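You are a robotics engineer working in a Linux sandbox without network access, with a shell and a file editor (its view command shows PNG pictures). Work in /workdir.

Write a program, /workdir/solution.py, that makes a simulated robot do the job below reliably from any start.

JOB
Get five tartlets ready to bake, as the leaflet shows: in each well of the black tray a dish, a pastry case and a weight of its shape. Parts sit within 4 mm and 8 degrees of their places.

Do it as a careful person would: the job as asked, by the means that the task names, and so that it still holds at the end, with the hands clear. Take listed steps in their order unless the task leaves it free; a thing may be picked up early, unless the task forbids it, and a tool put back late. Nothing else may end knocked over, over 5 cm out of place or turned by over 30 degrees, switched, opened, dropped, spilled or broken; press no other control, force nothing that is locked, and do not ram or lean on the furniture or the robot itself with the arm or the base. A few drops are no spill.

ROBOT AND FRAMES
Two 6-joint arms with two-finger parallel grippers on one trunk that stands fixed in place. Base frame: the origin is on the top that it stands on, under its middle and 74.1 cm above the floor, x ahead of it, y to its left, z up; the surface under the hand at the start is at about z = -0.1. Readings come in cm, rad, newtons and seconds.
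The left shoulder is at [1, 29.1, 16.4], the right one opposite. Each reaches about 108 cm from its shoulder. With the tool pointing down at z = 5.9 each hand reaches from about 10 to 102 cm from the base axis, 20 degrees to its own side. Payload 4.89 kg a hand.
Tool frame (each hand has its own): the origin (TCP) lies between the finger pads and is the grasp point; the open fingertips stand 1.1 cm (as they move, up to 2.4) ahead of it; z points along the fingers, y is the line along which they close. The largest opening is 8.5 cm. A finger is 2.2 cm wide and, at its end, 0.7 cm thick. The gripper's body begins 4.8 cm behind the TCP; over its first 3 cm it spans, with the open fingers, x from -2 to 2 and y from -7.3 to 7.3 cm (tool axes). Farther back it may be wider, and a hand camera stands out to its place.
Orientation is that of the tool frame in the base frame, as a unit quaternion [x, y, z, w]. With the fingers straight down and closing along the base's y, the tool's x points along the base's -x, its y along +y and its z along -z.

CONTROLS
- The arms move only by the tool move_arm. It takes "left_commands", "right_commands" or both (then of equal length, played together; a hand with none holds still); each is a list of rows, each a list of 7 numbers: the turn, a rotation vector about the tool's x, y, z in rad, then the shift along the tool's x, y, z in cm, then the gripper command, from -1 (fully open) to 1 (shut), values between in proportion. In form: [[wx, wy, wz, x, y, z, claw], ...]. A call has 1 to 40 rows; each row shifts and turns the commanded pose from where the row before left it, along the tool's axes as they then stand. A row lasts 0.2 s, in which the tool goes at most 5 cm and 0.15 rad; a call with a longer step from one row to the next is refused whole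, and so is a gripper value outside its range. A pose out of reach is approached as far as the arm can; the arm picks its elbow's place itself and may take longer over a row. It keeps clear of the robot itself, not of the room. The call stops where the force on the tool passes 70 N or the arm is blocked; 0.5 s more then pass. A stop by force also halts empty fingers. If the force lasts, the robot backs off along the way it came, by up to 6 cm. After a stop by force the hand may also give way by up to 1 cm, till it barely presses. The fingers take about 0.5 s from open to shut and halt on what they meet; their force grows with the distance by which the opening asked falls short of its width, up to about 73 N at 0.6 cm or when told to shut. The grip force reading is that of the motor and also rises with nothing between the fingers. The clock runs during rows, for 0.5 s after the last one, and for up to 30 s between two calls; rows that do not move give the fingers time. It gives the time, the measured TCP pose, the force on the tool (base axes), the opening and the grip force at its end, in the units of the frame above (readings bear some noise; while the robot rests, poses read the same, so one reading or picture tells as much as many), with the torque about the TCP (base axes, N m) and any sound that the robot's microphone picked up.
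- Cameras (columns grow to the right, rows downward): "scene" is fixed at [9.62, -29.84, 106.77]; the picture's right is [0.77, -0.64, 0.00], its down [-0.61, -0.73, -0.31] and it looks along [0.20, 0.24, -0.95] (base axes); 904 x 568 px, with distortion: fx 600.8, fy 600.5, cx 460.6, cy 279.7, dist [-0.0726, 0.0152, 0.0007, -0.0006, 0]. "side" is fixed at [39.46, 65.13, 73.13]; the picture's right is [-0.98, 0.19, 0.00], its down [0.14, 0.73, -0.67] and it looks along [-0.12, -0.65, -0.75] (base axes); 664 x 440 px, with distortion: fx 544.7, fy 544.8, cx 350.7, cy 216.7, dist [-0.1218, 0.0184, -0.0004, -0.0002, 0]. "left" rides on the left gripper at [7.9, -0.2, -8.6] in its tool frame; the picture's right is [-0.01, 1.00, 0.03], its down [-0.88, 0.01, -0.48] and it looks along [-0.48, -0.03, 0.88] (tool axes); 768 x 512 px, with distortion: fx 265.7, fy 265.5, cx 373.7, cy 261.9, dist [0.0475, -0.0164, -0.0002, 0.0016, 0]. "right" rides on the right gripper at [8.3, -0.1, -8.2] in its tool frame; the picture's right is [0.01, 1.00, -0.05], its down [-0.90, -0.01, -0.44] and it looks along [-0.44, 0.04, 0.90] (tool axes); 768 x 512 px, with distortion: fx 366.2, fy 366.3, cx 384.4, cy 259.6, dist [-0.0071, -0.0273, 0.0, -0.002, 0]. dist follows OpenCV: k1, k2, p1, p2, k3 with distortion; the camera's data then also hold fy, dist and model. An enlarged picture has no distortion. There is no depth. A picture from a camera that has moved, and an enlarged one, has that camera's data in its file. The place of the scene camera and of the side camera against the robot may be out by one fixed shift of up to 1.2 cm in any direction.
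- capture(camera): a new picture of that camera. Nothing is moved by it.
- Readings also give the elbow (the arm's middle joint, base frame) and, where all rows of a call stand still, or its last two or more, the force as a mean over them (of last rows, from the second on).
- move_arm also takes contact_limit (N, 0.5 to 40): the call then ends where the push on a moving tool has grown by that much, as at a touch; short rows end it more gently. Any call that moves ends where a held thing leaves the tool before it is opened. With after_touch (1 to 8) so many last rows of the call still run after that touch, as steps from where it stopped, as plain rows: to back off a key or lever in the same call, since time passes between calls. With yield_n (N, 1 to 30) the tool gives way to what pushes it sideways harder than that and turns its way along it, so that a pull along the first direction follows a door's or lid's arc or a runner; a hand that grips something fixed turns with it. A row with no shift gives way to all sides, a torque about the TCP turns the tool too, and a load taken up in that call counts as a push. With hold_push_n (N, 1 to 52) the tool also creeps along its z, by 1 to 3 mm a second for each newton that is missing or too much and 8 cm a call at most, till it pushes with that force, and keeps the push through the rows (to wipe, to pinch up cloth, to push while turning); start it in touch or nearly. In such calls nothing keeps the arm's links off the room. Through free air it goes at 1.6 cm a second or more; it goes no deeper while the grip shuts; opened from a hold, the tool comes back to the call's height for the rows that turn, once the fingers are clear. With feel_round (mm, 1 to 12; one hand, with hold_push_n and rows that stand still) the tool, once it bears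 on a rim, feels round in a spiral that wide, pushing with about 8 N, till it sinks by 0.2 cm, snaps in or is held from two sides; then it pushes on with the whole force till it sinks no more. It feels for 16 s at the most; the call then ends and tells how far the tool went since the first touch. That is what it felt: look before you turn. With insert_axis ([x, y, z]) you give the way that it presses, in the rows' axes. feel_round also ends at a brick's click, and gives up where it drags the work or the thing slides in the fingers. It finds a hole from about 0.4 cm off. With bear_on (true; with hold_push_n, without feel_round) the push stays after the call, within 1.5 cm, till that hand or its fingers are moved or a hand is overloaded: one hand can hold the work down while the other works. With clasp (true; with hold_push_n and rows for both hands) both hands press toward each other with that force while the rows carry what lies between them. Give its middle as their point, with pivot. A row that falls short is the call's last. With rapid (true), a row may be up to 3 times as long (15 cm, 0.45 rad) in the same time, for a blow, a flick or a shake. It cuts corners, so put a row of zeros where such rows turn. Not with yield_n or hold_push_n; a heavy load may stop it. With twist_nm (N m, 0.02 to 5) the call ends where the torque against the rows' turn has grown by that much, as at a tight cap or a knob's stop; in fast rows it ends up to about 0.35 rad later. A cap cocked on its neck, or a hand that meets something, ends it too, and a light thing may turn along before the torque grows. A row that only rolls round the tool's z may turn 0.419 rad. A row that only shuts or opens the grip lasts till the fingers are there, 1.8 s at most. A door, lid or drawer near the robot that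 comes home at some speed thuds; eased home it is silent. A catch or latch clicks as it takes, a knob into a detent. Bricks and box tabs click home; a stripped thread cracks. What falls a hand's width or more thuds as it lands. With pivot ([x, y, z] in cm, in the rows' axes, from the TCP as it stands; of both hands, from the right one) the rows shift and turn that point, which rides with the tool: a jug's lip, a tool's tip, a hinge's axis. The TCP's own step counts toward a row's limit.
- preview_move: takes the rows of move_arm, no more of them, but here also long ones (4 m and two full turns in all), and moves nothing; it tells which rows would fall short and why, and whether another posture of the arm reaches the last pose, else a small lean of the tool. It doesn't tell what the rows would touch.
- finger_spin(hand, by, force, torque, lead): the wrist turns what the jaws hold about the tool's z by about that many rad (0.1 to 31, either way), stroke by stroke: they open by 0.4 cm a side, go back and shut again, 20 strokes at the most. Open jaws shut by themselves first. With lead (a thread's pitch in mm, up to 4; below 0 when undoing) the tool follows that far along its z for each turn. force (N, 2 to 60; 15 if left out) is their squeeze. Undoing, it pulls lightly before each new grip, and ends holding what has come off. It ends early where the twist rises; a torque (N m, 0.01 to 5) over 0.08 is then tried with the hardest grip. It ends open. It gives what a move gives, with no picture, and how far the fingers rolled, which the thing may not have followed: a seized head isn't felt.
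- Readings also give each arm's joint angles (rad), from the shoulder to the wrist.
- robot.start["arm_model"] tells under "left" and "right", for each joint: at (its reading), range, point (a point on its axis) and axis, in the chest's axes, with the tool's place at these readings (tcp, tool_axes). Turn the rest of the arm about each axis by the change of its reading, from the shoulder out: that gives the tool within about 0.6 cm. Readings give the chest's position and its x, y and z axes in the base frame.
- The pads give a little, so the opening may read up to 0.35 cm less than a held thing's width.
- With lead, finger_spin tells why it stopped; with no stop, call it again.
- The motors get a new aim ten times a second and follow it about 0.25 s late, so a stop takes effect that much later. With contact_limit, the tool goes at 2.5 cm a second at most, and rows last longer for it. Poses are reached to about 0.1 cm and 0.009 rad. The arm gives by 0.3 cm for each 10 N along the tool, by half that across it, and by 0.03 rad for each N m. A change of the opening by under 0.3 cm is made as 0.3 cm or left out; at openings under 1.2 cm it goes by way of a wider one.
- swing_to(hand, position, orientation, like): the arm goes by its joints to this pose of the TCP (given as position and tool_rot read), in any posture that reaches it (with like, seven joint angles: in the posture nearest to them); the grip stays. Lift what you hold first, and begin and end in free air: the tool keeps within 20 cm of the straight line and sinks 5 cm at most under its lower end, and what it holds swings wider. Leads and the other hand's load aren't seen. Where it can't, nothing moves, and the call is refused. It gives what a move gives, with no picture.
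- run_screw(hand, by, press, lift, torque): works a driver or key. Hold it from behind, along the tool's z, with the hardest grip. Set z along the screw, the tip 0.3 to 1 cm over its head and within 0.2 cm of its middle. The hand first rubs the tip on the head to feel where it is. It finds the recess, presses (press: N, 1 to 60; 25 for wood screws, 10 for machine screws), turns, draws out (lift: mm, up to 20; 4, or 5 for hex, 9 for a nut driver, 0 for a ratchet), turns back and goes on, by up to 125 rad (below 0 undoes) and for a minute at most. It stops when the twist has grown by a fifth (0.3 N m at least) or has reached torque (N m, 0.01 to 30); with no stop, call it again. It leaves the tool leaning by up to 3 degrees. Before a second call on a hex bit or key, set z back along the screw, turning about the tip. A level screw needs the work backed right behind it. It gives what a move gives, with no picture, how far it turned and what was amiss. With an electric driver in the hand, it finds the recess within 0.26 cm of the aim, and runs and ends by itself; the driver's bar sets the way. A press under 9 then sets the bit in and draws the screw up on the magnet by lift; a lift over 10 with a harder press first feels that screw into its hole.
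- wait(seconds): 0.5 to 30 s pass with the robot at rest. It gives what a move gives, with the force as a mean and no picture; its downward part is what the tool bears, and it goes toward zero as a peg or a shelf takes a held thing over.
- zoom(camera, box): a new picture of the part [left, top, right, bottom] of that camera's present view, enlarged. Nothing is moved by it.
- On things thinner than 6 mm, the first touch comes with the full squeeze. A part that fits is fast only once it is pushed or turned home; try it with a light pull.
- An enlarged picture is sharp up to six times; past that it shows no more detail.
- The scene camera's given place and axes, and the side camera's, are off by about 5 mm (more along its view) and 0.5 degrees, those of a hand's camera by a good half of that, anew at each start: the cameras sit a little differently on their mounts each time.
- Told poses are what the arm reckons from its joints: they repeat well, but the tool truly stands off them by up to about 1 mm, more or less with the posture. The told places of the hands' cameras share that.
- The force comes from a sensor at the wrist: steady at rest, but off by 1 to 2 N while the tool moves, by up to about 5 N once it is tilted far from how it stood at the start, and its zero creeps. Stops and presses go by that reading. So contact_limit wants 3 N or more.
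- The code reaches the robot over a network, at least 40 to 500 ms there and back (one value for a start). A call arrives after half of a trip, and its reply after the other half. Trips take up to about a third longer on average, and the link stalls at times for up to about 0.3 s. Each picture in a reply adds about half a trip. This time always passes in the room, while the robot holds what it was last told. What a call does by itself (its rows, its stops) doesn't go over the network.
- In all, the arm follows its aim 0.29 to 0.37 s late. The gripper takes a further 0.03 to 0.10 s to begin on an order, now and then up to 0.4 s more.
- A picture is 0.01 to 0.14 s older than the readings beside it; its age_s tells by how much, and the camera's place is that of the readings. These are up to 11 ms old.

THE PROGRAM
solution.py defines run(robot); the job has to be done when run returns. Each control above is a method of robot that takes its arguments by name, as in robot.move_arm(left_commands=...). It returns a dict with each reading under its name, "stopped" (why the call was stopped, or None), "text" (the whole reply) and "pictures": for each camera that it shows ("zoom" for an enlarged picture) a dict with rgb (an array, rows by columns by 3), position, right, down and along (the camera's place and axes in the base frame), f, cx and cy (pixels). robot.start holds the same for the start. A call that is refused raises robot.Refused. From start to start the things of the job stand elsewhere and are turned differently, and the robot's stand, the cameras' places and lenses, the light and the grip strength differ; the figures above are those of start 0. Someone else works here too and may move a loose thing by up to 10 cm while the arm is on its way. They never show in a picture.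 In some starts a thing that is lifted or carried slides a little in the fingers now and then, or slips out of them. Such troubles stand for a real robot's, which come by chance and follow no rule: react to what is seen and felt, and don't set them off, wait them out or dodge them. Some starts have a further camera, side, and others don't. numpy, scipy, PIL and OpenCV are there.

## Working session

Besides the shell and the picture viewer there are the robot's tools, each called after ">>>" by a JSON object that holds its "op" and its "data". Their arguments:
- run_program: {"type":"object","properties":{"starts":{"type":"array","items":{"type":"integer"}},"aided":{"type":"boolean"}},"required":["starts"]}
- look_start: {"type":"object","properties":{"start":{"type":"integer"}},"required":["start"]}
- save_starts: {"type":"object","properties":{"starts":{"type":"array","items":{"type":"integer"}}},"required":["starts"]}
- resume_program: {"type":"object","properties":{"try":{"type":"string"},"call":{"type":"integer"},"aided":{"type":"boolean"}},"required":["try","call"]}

Start 0 reads:
t: 0.0
left_position: [55.47, 8.54, 34.12]
left_tool_rot: [0.0, 1.0, 0.0, 0.0]
left_contact_force: [0.0, 0.0, 0.0]
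left_torque: [0.0, 0.0, 0.0]
left_width: 8.53
left_gripper_force: 0.1
left_joint angles: [0.368, 0.213, 0.0, 1.347, 1.56, 1.571, 0.368]
left_elbow: [14.19, 38.09, 57.89]
right_position: [48.99, -37.72, 29.76]
right_tool_rot: [0.001, 1.0, 0.0, 0.0]
right_contact_force: [0.0, 0.0, 0.0]
right_torque: [0.0, 0.0, 0.0]
right_width: 8.53
right_gripper_force: 0.0
right_joint angles: [-0.216, -0.188, 0.0, 1.866, 1.679, 1.571, -0.216]
right_elbow: [-1.6, -39.6, 58.2]
chest position: [0.01, -0.0, 16.39]
chest axes: [[1.0, -0.0002, 0.0], [0.0002, 1.0, 0.0], [0.0, 0.0, 1.0]]
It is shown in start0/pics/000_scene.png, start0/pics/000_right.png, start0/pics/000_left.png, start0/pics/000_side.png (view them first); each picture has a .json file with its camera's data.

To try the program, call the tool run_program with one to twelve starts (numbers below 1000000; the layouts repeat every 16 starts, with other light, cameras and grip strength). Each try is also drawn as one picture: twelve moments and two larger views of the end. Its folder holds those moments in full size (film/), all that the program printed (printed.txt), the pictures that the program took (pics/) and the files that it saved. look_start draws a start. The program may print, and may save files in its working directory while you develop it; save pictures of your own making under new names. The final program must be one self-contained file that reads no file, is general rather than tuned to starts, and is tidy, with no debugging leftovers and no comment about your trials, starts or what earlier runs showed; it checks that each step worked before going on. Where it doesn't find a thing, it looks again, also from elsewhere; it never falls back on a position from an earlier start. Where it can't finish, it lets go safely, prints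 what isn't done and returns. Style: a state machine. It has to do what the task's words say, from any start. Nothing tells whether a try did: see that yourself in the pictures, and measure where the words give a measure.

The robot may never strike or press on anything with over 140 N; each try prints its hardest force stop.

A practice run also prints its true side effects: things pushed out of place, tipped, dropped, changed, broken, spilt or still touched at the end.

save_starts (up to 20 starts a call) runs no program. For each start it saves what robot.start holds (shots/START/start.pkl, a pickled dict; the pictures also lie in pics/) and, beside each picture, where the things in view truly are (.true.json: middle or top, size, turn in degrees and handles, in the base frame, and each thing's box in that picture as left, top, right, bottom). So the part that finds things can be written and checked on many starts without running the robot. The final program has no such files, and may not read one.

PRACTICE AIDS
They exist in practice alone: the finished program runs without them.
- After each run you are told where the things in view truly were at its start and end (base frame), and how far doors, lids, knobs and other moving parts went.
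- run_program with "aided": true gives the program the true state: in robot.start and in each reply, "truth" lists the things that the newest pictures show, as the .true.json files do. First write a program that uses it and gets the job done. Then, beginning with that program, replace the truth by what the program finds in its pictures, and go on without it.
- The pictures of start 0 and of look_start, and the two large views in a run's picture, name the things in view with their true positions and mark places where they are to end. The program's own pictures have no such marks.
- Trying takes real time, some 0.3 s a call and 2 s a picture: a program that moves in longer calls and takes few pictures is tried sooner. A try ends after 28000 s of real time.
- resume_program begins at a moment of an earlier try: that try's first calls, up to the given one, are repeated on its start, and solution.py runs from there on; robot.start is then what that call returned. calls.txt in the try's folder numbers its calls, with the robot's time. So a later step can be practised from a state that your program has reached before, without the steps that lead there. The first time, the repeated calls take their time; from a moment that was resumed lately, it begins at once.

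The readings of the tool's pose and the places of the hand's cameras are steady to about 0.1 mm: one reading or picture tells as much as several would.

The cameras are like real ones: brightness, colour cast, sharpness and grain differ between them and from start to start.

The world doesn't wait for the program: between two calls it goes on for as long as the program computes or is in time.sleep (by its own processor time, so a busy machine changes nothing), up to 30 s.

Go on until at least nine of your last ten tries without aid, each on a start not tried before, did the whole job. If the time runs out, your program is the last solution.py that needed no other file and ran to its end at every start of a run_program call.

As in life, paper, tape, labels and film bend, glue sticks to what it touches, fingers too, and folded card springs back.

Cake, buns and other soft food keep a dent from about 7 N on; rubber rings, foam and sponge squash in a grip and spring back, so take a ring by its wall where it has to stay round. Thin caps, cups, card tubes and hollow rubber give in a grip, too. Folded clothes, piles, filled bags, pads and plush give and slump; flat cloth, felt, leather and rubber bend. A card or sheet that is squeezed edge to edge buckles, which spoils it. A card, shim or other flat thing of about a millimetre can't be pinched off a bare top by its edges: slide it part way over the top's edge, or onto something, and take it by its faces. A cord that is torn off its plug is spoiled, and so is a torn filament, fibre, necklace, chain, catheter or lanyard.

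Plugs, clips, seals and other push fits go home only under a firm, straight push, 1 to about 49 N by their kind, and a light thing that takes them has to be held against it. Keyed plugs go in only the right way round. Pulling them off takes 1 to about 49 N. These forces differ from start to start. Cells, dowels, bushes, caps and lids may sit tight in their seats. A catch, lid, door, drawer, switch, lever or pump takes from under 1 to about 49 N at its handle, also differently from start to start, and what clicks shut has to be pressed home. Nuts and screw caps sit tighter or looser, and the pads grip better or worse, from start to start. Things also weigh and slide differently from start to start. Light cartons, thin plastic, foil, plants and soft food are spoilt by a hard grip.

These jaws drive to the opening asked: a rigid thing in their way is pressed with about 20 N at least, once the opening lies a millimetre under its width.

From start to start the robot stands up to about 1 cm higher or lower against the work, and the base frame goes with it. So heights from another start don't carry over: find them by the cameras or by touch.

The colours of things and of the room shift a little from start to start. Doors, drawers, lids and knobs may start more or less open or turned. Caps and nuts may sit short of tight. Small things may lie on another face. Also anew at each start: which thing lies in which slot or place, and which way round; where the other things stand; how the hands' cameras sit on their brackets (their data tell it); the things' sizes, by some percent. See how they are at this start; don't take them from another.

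```bash
cd /workdir && ls -laR . | head -50 && cat start0/pics/*.json
```

```text
.:
total 16
drwxr-xr-x  4 agent agent 4096 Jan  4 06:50 .
drwxr-xr-x 22 root  root  4096 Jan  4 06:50 ..
drwxr-xr-x  2 agent agent 4096 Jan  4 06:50 pics
drwxr-xr-x  3 agent agent 4096 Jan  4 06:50 start0

./pics:
total 8
drwxr-xr-x 2 agent agent 4096 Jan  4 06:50 .
drwxr-xr-x 4 agent agent 4096 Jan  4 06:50 ..

./start0:
total 12
drwxr-xr-x 3 agent agent 4096 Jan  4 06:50 .
drwxr-xr-x 4 agent agent 4096 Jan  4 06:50 ..
drwxr-xr-x 2 agent agent 4096 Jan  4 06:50 pics

./start0/pics:
total 2300
drwxr-xr-x 2 agent agent   4096 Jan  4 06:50 .
drwxr-xr-x 3 agent agent   4096 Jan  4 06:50 ..
-rw-r--r-- 1 agent agent    270 Jan  1  1970 000_left.json
-rw-r--r-- 1 agent agent 535475 Jan  1  1970 000_left.png
-rw-r--r-- 1 agent agent    269 Jan  1  1970 000_right.json
-rw-r--r-- 1 agent agent 525843 Jan  1  1970 000_right.png
-rw-r--r-- 1 agent agent    273 Jan  1  1970 000_scene.json
-rw-r--r-- 1 agent agent 823642 Jan  1  1970 000_scene.png
-rw-r--r-- 1 agent agent    274 Jan  1  1970 000_side.json
-rw-r--r-- 1 agent agent 435735 Jan  1  1970 000_side.png
{"position": [47.51, 8.18, 42.71], "right": [0.0053, 0.9995, -0.0313], "down": [0.8745, 0.0105, 0.485], "along": [0.485, -0.0299, -0.874], "f": 265.7, "cx": 373.7, "cy": 261.9, "fy": 265.5, "dist": [0.0475, -0.0164, -0.0002, 0.0016, 0], "model": "radial", "age_s": 0.03}{"position": [40.71, -37.85, 37.96], "right": [-0.0042, 0.999, 0.0447], "down": [0.897, -0.016, 0.4418], "along": [0.4421, 0.0419, -0.896], "f": 366.2, "cx": 384.4, "cy": 259.6, "fy": 366.3, "dist": [-0.0071, -0.0273, 0.0, -0.002, 0], "model": "radial", "age_s": 0.023}{"position": [9.62, -29.84, 106.77], "right": [0.7716, -0.6361, 0.0], "down": [-0.6051, -0.7339, -0.3086], "along":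 [0.1963, 0.2381, -0.9512], "f": 600.8, "cx": 460.6, "cy": 279.7, "fy": 600.5, "dist": [-0.0726, 0.0152, 0.0007, -0.0006, 0], "model": "radial", "age_s": 0.1}{"position": [39.46, 65.13, 73.13], "right": [-0.9824, 0.187, 0.0], "down": [0.1396, 0.7335, -0.6652], "along": [-0.1244, -0.6535, -0.7466], "f": 544.7, "cx": 350.7, "cy": 216.7, "fy": 544.8, "dist": [-0.1218, 0.0184, -0.0004, -0.0002, 0], "model": "radial", "age_s": 0.066}
```

View /workdir/start0/pics/000_scene.png

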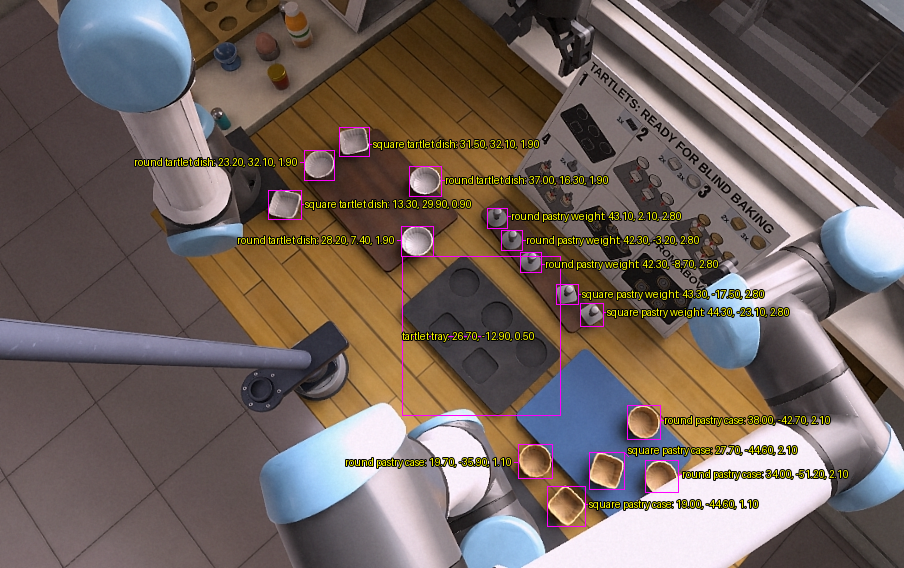

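View /workdir/start0/pics/000_right.png

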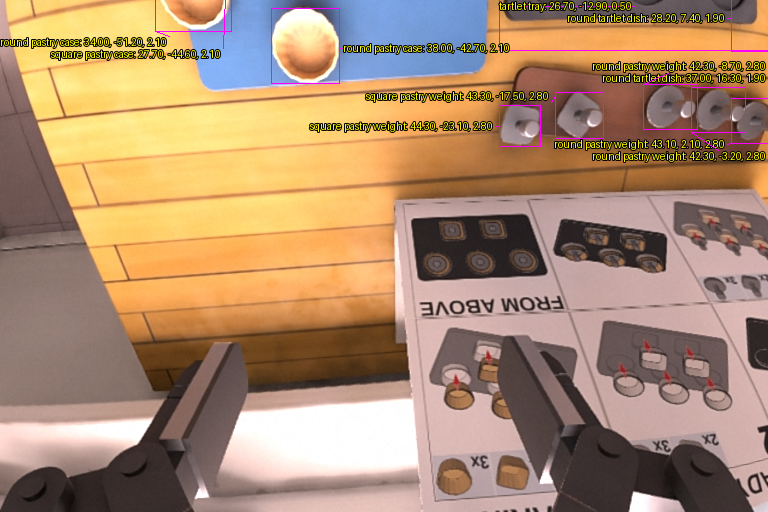

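View /workdir/start0/pics/000_left.png

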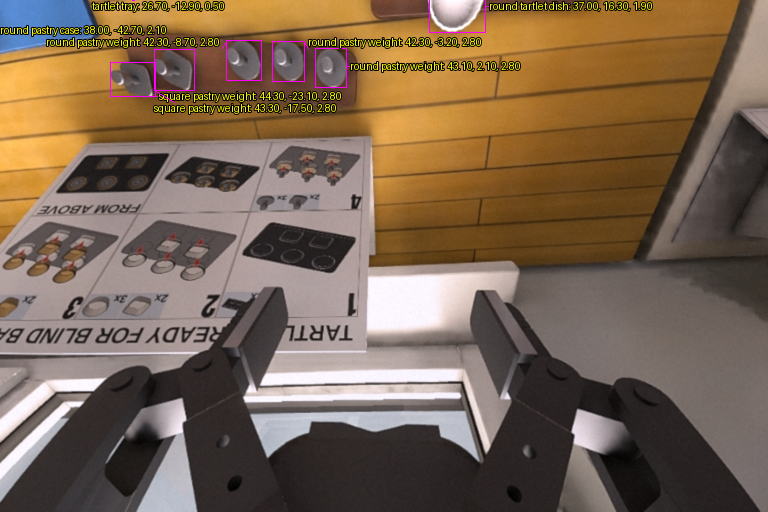

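View /workdir/start0/pics/000_side.png

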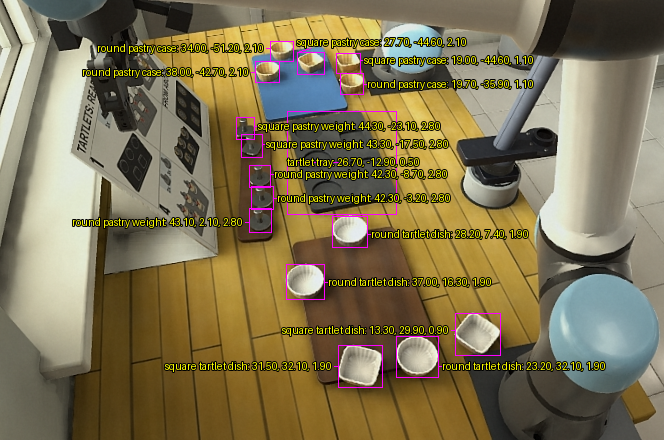

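>>> {"op": "save_starts", "data": {"starts": [0,1,2,3,4,5,6,7,8,9,10,11,12,13,14,15,16,17,18,19]}}

```text
shots/0: start.pkl, pics/000_scene.true.json, pics/000_right.true.json, pics/000_left.true.json, pics/000_side.true.json
shots/1: start.pkl, pics/000_scene.true.json, pics/000_right.true.json, pics/000_left.true.json, pics/000_side.true.json
shots/2: start.pkl, pics/000_scene.true.json, pics/000_right.true.json, pics/000_left.true.json, pics/000_side.true.json
shots/3: start.pkl, pics/000_scene.true.json, pics/000_right.true.json, pics/000_left.true.json, pics/000_side.true.json
shots/4: start.pkl, pics/000_scene.true.json, pics/000_right.true.json, pics/000_left.true.json, pics/000_side.true.json
shots/5: start.pkl, pics/000_scene.true.json, pics/000_right.true.json, pics/000_left.true.json, pics/000_side.true.json
shots/6: start.pkl, pics/000_scene.true.json, pics/000_right.true.json, pics/000_left.true.json, pics/000_side.true.json
shots/7: start.pkl, pics/000_scene.true.json, pics/000_right.true.json, pics/000_left.true.json, pics/000_side.true.json
shots/8: start.pkl, pics/000_scene.true.json, pics/000_right.true.json, pics/000_left.true.json, pics/000_side.true.json
shots/9: start.pkl, pics/000_scene.true.json, pics/000_right.true.json, pics/000_left.true.json, pics/000_side.true.json
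shots/10: start.pkl, pics/000_scene.true.json, pics/000_right.true.json, pics/000_left.true.json, pics/000_side.true.json
shots/11: start.pkl, pics/000_scene.true.json, pics/000_right.true.json, pics/000_left.true.json, pics/000_side.true.json
shots/12: start.pkl, pics/000_scene.true.json, pics/000_right.true.json, pics/000_left.true.json, pics/000_side.true.json
shots/13: start.pkl, pics/000_scene.true.json, pics/000_right.true.json, pics/000_left.true.json, pics/000_side.true.json
shots/14: start.pkl, pics/000_scene.true.json, pics/000_right.true.json, pics/000_left.true.json, pics/000_side.true.json
shots/15: start.pkl, pics/000_scene.true.json, pics/000_right.true.json, pics/000_left.true.json, pics/000_side.true.json
shots/16: start.pkl, pics/000_scene.true.json, pics/000_right.true.json, pics/000_left.true.json, pics/000_side.true.json
shots/17: start.pkl, pics/000_scene.true.json, pics/000_right.true.json, pics/000_left.true.json, pics/000_side.true.json
shots/18: start.pkl, pics/000_scene.true.json, pics/000_right.true.json, pics/000_left.true.json, pics/000_side.true.json
shots/19: start.pkl, pics/000_scene.true.json, pics/000_right.true.json, pics/000_left.true.json, pics/000_side.true.json
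```

```bash
cd /workdir && ls -R shots | head -50; nproc; free -g; python3 -c "import cv2, scipy, numpy; print(cv2.__version__, scipy.__version__, numpy.__version__)"; pip list 2>/dev/null
```

```text
shots:
0
1
10
11
12
13
14
15
16
17
18
19
2
3
4
5
6
7
8
9

shots/0:
pics
start.pkl

shots/0/pics:
000_left.json
000_left.png
000_left.true.json
000_right.json
000_right.png
000_right.true.json
000_scene.json
000_scene.png
000_scene.true.json
000_side.json
000_side.png
000_side.true.json

shots/1:
pics
start.pkl

shots/1/pics:
000_left.json
000_left.png
000_left.true.json
000_right.json
000_right.png
2
               total        used        free      shared  buff/cache   available
Mem:               3           0           3           0           0           3
Swap:              0           0           0
4.12.0 1.16.1 2.3.5
```

```bash
cd /workdir && cat shots/0/pics/000_scene.true.json; echo; python3 -c "
import pickle
d=pickle.load(open('shots/0/start.pkl','rb'))
for k,v in d.items():
    if k=='pictures':
        for c,p in v.items(): print(c,{a:(b.shape if a=='rgb' else b) for a,b in p.items()})
    else: print(k,repr(v))
"; python3 --version; python3 -c "
import pkgutil
print([m.name for m in pkgutil.iter_modules() if 'site-packages' in str(m.module_finder) or 'dist-packages' in str(m.module_finder)])"; which gcc g++ cc
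```

```text
{"time_s": 0.0, "things": [{"name": "tartlet tray", "centre": [26.7, -12.9, 0.5], "size": [26.0, 16.0, 1.1], "yaw": -86.0, "tilt": 0, "foot_top_z": [-0.1, 1.0], "box": [402, 256, 560, 415]}, {"name": "round tartlet dish", "centre": [37.0, 16.3, 1.9], "size": [5.9, 5.9, 2.0], "yaw": 141.0, "tilt": 0, "foot_top_z": [0.9, 2.9], "box": [409, 166, 441, 196]}, {"name": "round pastry case", "centre": [38.0, -42.7, 2.1], "size": [5.4, 5.4, 2.4], "yaw": -34.0, "tilt": 0, "foot_top_z": [0.9, 3.3], "box": [627, 405, 660, 439]}, {"name": "round pastry weight", "centre": [43.1, 2.1, 2.8], "size": [3.9, 3.9, 3.8], "yaw": -159.0, "tilt": 0, "foot_top_z": [0.9, 4.7], "box": [487, 208, 507, 228]}, {"name": "round tartlet dish", "centre": [23.2, 32.1, 1.9], "size": [5.9, 5.9, 2.0], "yaw": 16.0, "tilt": 0, "foot_top_z": [0.9, 2.9], "box": [304, 150, 334, 180]}, {"name": "round pastry case", "centre": [34.0, -51.2, 2.1], "size": [5.4, 5.4, 2.4], "yaw": -79.0, "tilt": 0, "foot_top_z": [0.9, 3.3], "box": [645, 460, 678, 492]}, {"name": "round pastry weight", "centre": [42.3, -8.7, 2.8], "size": [3.9, 3.9, 3.8], "yaw": 99.0, "tilt": 0, "foot_top_z": [0.9, 4.7], "box": [520, 252, 541, 272]}, {"name": "round tartlet dish", "centre": [28.2, 7.4, 1.9], "size": [5.9, 5.9, 2.0], "yaw": -28.0, "tilt": 0, "foot_top_z": [0.9, 2.9], "box": [401, 226, 433, 256]}, {"name": "round pastry case", "centre": [19.7, -35.9, 1.1], "size": [5.4, 5.4, 2.4], "yaw": -172.0, "tilt": 0, "foot_top_z": [-0.1, 2.3], "box": [518, 444, 552, 478]}, {"name": "round pastry weight", "centre": [42.3, -3.2, 2.8], "size": [3.9, 3.9, 3.8], "yaw": 69.0, "tilt": 0, "foot_top_z": [0.9, 4.7], "box": [501, 230, 522, 250]}, {"name": "square tartlet dish", "centre": [31.5, 32.1, 1.9], "size": [5.5, 5.5, 2.0], "yaw": 64.0, "tilt":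 0, "foot_top_z": [0.9, 2.9], "box": [339, 127, 369, 156]}, {"name": "square pastry case", "centre": [27.7, -44.6, 2.1], "size": [5.0, 5.0, 2.4], "yaw": 30.0, "tilt": 0, "foot_top_z": [0.9, 3.3], "box": [589, 452, 624, 489]}, {"name": "square pastry weight", "centre": [44.3, -23.1, 2.8], "size": [3.5, 3.5, 3.8], "yaw": 172.0, "tilt": 0, "foot_top_z": [0.9, 4.7], "box": [580, 303, 603, 326]}, {"name": "square tartlet dish", "centre": [13.3, 29.9, 0.9], "size": [5.5, 5.5, 2.0], "yaw": -142.0, "tilt": 0, "foot_top_z": [-0.1, 1.9], "box": [268, 190, 301, 219]}, {"name": "square pastry case", "centre": [19.0, -44.6, 1.1], "size": [5.0, 5.0, 2.4], "yaw": 97.0, "tilt": 0, "foot_top_z": [-0.1, 2.3], "box": [547, 486, 585, 526]}, {"name": "square pastry weight", "centre": [43.3, -17.5, 2.8], "size": [3.5, 3.5, 3.8], "yaw": 154.0, "tilt": 0, "foot_top_z": [0.9, 4.7], "box": [556, 284, 578, 304]}]}
stopped None
text 't: 0.0\nleft_position: [55.47, 8.54, 34.12]\nleft_tool_rot: [0.0, 1.0, 0.0, 0.0]\nleft_contact_force: [0.0, 0.0, 0.0]\nleft_torque: [0.0, 0.0, 0.0]\nleft_width: 8.53\nleft_gripper_force: 0.1\nleft_joint angles: [0.368, 0.213, 0.0, 1.347, 1.56, 1.571, 0.368]\nleft_elbow: [14.19, 38.09, 57.89]\nright_position: [48.99, -37.72, 29.76]\nright_tool_rot: [0.001, 1.0, 0.0, 0.0]\nright_contact_force: [0.0, 0.0, 0.0]\nright_torque: [0.0, 0.0, 0.0]\nright_width: 8.53\nright_gripper_force: 0.0\nright_joint angles: [-0.216, -0.188, 0.0, 1.866, 1.679, 1.571, -0.216]\nright_elbow: [-1.6, -39.6, 58.2]\nchest position: [0.01, -0.0, 16.39]\nchest axes: [[1.0, -0.0002, 0.0], [0.0002, 1.0, 0.0], [0.0, 0.0, 1.0]]'
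t 0.0
left_position [55.47, 8.54, 34.12]
left_tool_rot [0.0, 1.0, 0.0, 0.0]
left_contact_force [0.0, 0.0, 0.0]
left_torque [0.0, 0.0, 0.0]
left_width 8.53
left_gripper_force 0.1
left_joint angles [0.368, 0.213, 0.0, 1.347, 1.56, 1.571, 0.368]
left_elbow [14.19, 38.09, 57.89]
right_position [48.99, -37.72, 29.76]
right_tool_rot [0.001, 1.0, 0.0, 0.0]
right_contact_force [0.0, 0.0, 0.0]
right_torque [0.0, 0.0, 0.0]
right_width 8.53
right_gripper_force 0.0
right_joint angles [-0.216, -0.188, 0.0, 1.866, 1.679, 1.571, -0.216]
right_elbow [-1.6, -39.6, 58.2]
chest position [0.01, -0.0, 16.39]
chest axes [[1.0, -0.0002, 0.0], [0.0002, 1.0, 0.0], [0.0, 0.0, 1.0]]
scene {'position': array([  9.62, -29.84, 106.77]), 'right': array([ 0.7716, -0.6361,  0.    ]), 'down': array([-0.6051, -0.7339, -0.3086]), 'along': array([ 0.1963,  0.2381, -0.9512]), 'f': 600.8, 'cx': 460.6, 'cy': 279.7, 'fy': 600.5, 'dist': array([-0.0726,  0.0152,  0.0007, -0.0006,  0.    ]), 'model': 'radial', 'age_s': 0.1, 'rgb': (568, 904, 3)}
right {'position': array([ 40.71, -37.85,  37.96]), 'right': array([-0.0042,  0.999 ,  0.0447]), 'down': array([ 0.897 , -0.016 ,  0.4418]), 'along': array([ 0.4421,  0.0419, -0.896 ]), 'f': 366.2, 'cx': 384.4, 'cy': 259.6, 'fy': 366.3, 'dist': array([-0.0071, -0.0273,  0.    , -0.002 ,  0.    ]), 'model': 'radial', 'age_s': 0.023, 'rgb': (512, 768, 3)}
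left {'position': array([47.51,  8.18, 42.71]), 'right': array([ 0.0053,  0.9995, -0.0313]), 'down': array([0.8745, 0.0105, 0.485 ]), 'along': array([ 0.485 , -0.0299, -0.874 ]), 'f': 265.7, 'cx': 373.7, 'cy': 261.9, 'fy': 265.5, 'dist': array([ 0.0475, -0.0164, -0.0002,  0.0016,  0.    ]), 'model': 'radial', 'age_s': 0.03, 'rgb': (512, 768, 3)}
side {'position': array([39.46, 65.13, 73.13]), 'right': array([-0.9824,  0.187 ,  0.    ]), 'down': array([ 0.1396,  0.7335, -0.6652]), 'along': array([-0.1244, -0.6535, -0.7466]), 'f': 544.7, 'cx': 350.7, 'cy': 216.7, 'fy': 544.8, 'dist': array([-0.1218,  0.0184, -0.0004, -0.0002,  0.    ]), 'model': 'radial', 'age_s': 0.066, 'rgb': (440, 664, 3)}
arm_model {'left': {'at': [0.36826, 0.2138, 0.0, 1.34705, 1.56032, 1.5708, 0.36792], 'range': [[-2.96706, 2.96706], [-1.65806, 1.95477], [0.0, 0.0], [0.03491, 2.86234], [-1.15192, 4.76475], [-2.96706, 2.96706], [-3.05433, 3.05433]], 'point': [[6.0, 42.0, 0.0], [1.03, 29.13, 0.0], [1.03, 29.13, 0.0], [14.16, 38.1, 41.54], [50.73, 23.99, 41.92], [46.16, 12.14, 41.92], [55.48, 8.54, 31.92]], 'axis': [[0.0, 0.0, -1.0], [0.3601, 0.9329, 0.0], [0.0, 0.0, 0.0], [0.3601, 0.9329, 0.0], [-0.3601, -0.9329, 0.0], [0.9329, -0.3601, -0.0006], [0.0005, -0.0002, 1.0]], 'slides': [False, False, False, False, False, False, False], 'tcp': [55.47, 8.54, 17.71], 'tool_axes': [[-1.0, 0.0003, 0.0005], [0.0003, 1.0, 0.0002], [-0.0005, 0.0002, -1.0]]}, 'right': {'at': [-0.2166, -0.18762, 0.0, 1.86541, 1.67831, 1.5701, -0.21572], 'range': [[-2.96706, 2.96706], [-1.65806, 1.95477], [0.0, 0.0], [0.03491, 2.86234], [-1.15192, 4.76475], [-2.96706, 2.96706], [-3.05433, 3.05433]], 'point': [[6.0, -42.0, 0.0], [8.97, -28.52, 0.0], [8.97, -28.52, 0.0], [-1.59, -39.61, 41.76], [36.47, -47.99, 37.57], [39.2, -35.58, 37.57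], [48.97, -37.73, 27.57]], 'axis': [[0.0, 0.0, 1.0], [0.2149, 0.9766, 0.0], [0.0, 0.0, 0.0], [0.2149, 0.9766, 0.0], [-0.2149, -0.9766, 0.0], [-0.9766, 0.2149, -0.0005], [0.0007, 0.0006, -1.0]], 'slides': [False, False, False, False, False, False, False], 'tcp': [48.98, -37.72, 13.37], 'tool_axes': [[-1.0, 0.0008, -0.0007], [0.0008, 1.0, 0.0006], [0.0007, 0.0006, -1.0]]}}
Python 3.13.15
['OpenGL', 'PIL', 'absl', 'etils', 'fsspec', 'glfw', 'importlib_resources', 'mujoco', 'numpy', 'scipy', 'typing_extensions', 'zipp']which: no gcc in (/usr/local/sbin:/usr/local/bin:/usr/sbin:/usr/bin:/sbin:/bin)
which: no g++ in (/usr/local/sbin:/usr/local/bin:/usr/sbin:/usr/bin:/sbin:/bin)
which: no cc in (/usr/local/sbin:/usr/local/bin:/usr/sbin:/usr/bin:/sbin:/bin)
```

```bash
cd /workdir && mkdir -p dev && python3 -c "
import cv2,numpy as np
for g in range(5):
    ims=[cv2.imread(f'shots/{i}/pics/000_scene.png') for i in range(4*g,4*g+4)]
    print([i.shape for i in ims])
    ims=[cv2.resize(i,(904,568)) for i in ims]
    cv2.imwrite(f'dev/m{g}.png',np.vstack([np.hstack(ims[:2]),np.hstack(ims[2:])]))
"
```

```text
[(568, 904, 3), (568, 904, 3), (568, 904, 3), (568, 904, 3)]
[(568, 904, 3), (568, 904, 3), (568, 904, 3), (568, 904, 3)]
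[(568, 904, 3), (568, 904, 3), (568, 904, 3), (568, 904, 3)]
[(568, 904, 3), (568, 904, 3), (568, 904, 3), (568, 904, 3)]
[(568, 904, 3), (568, 904, 3), (568, 904, 3), (568, 904, 3)]
```

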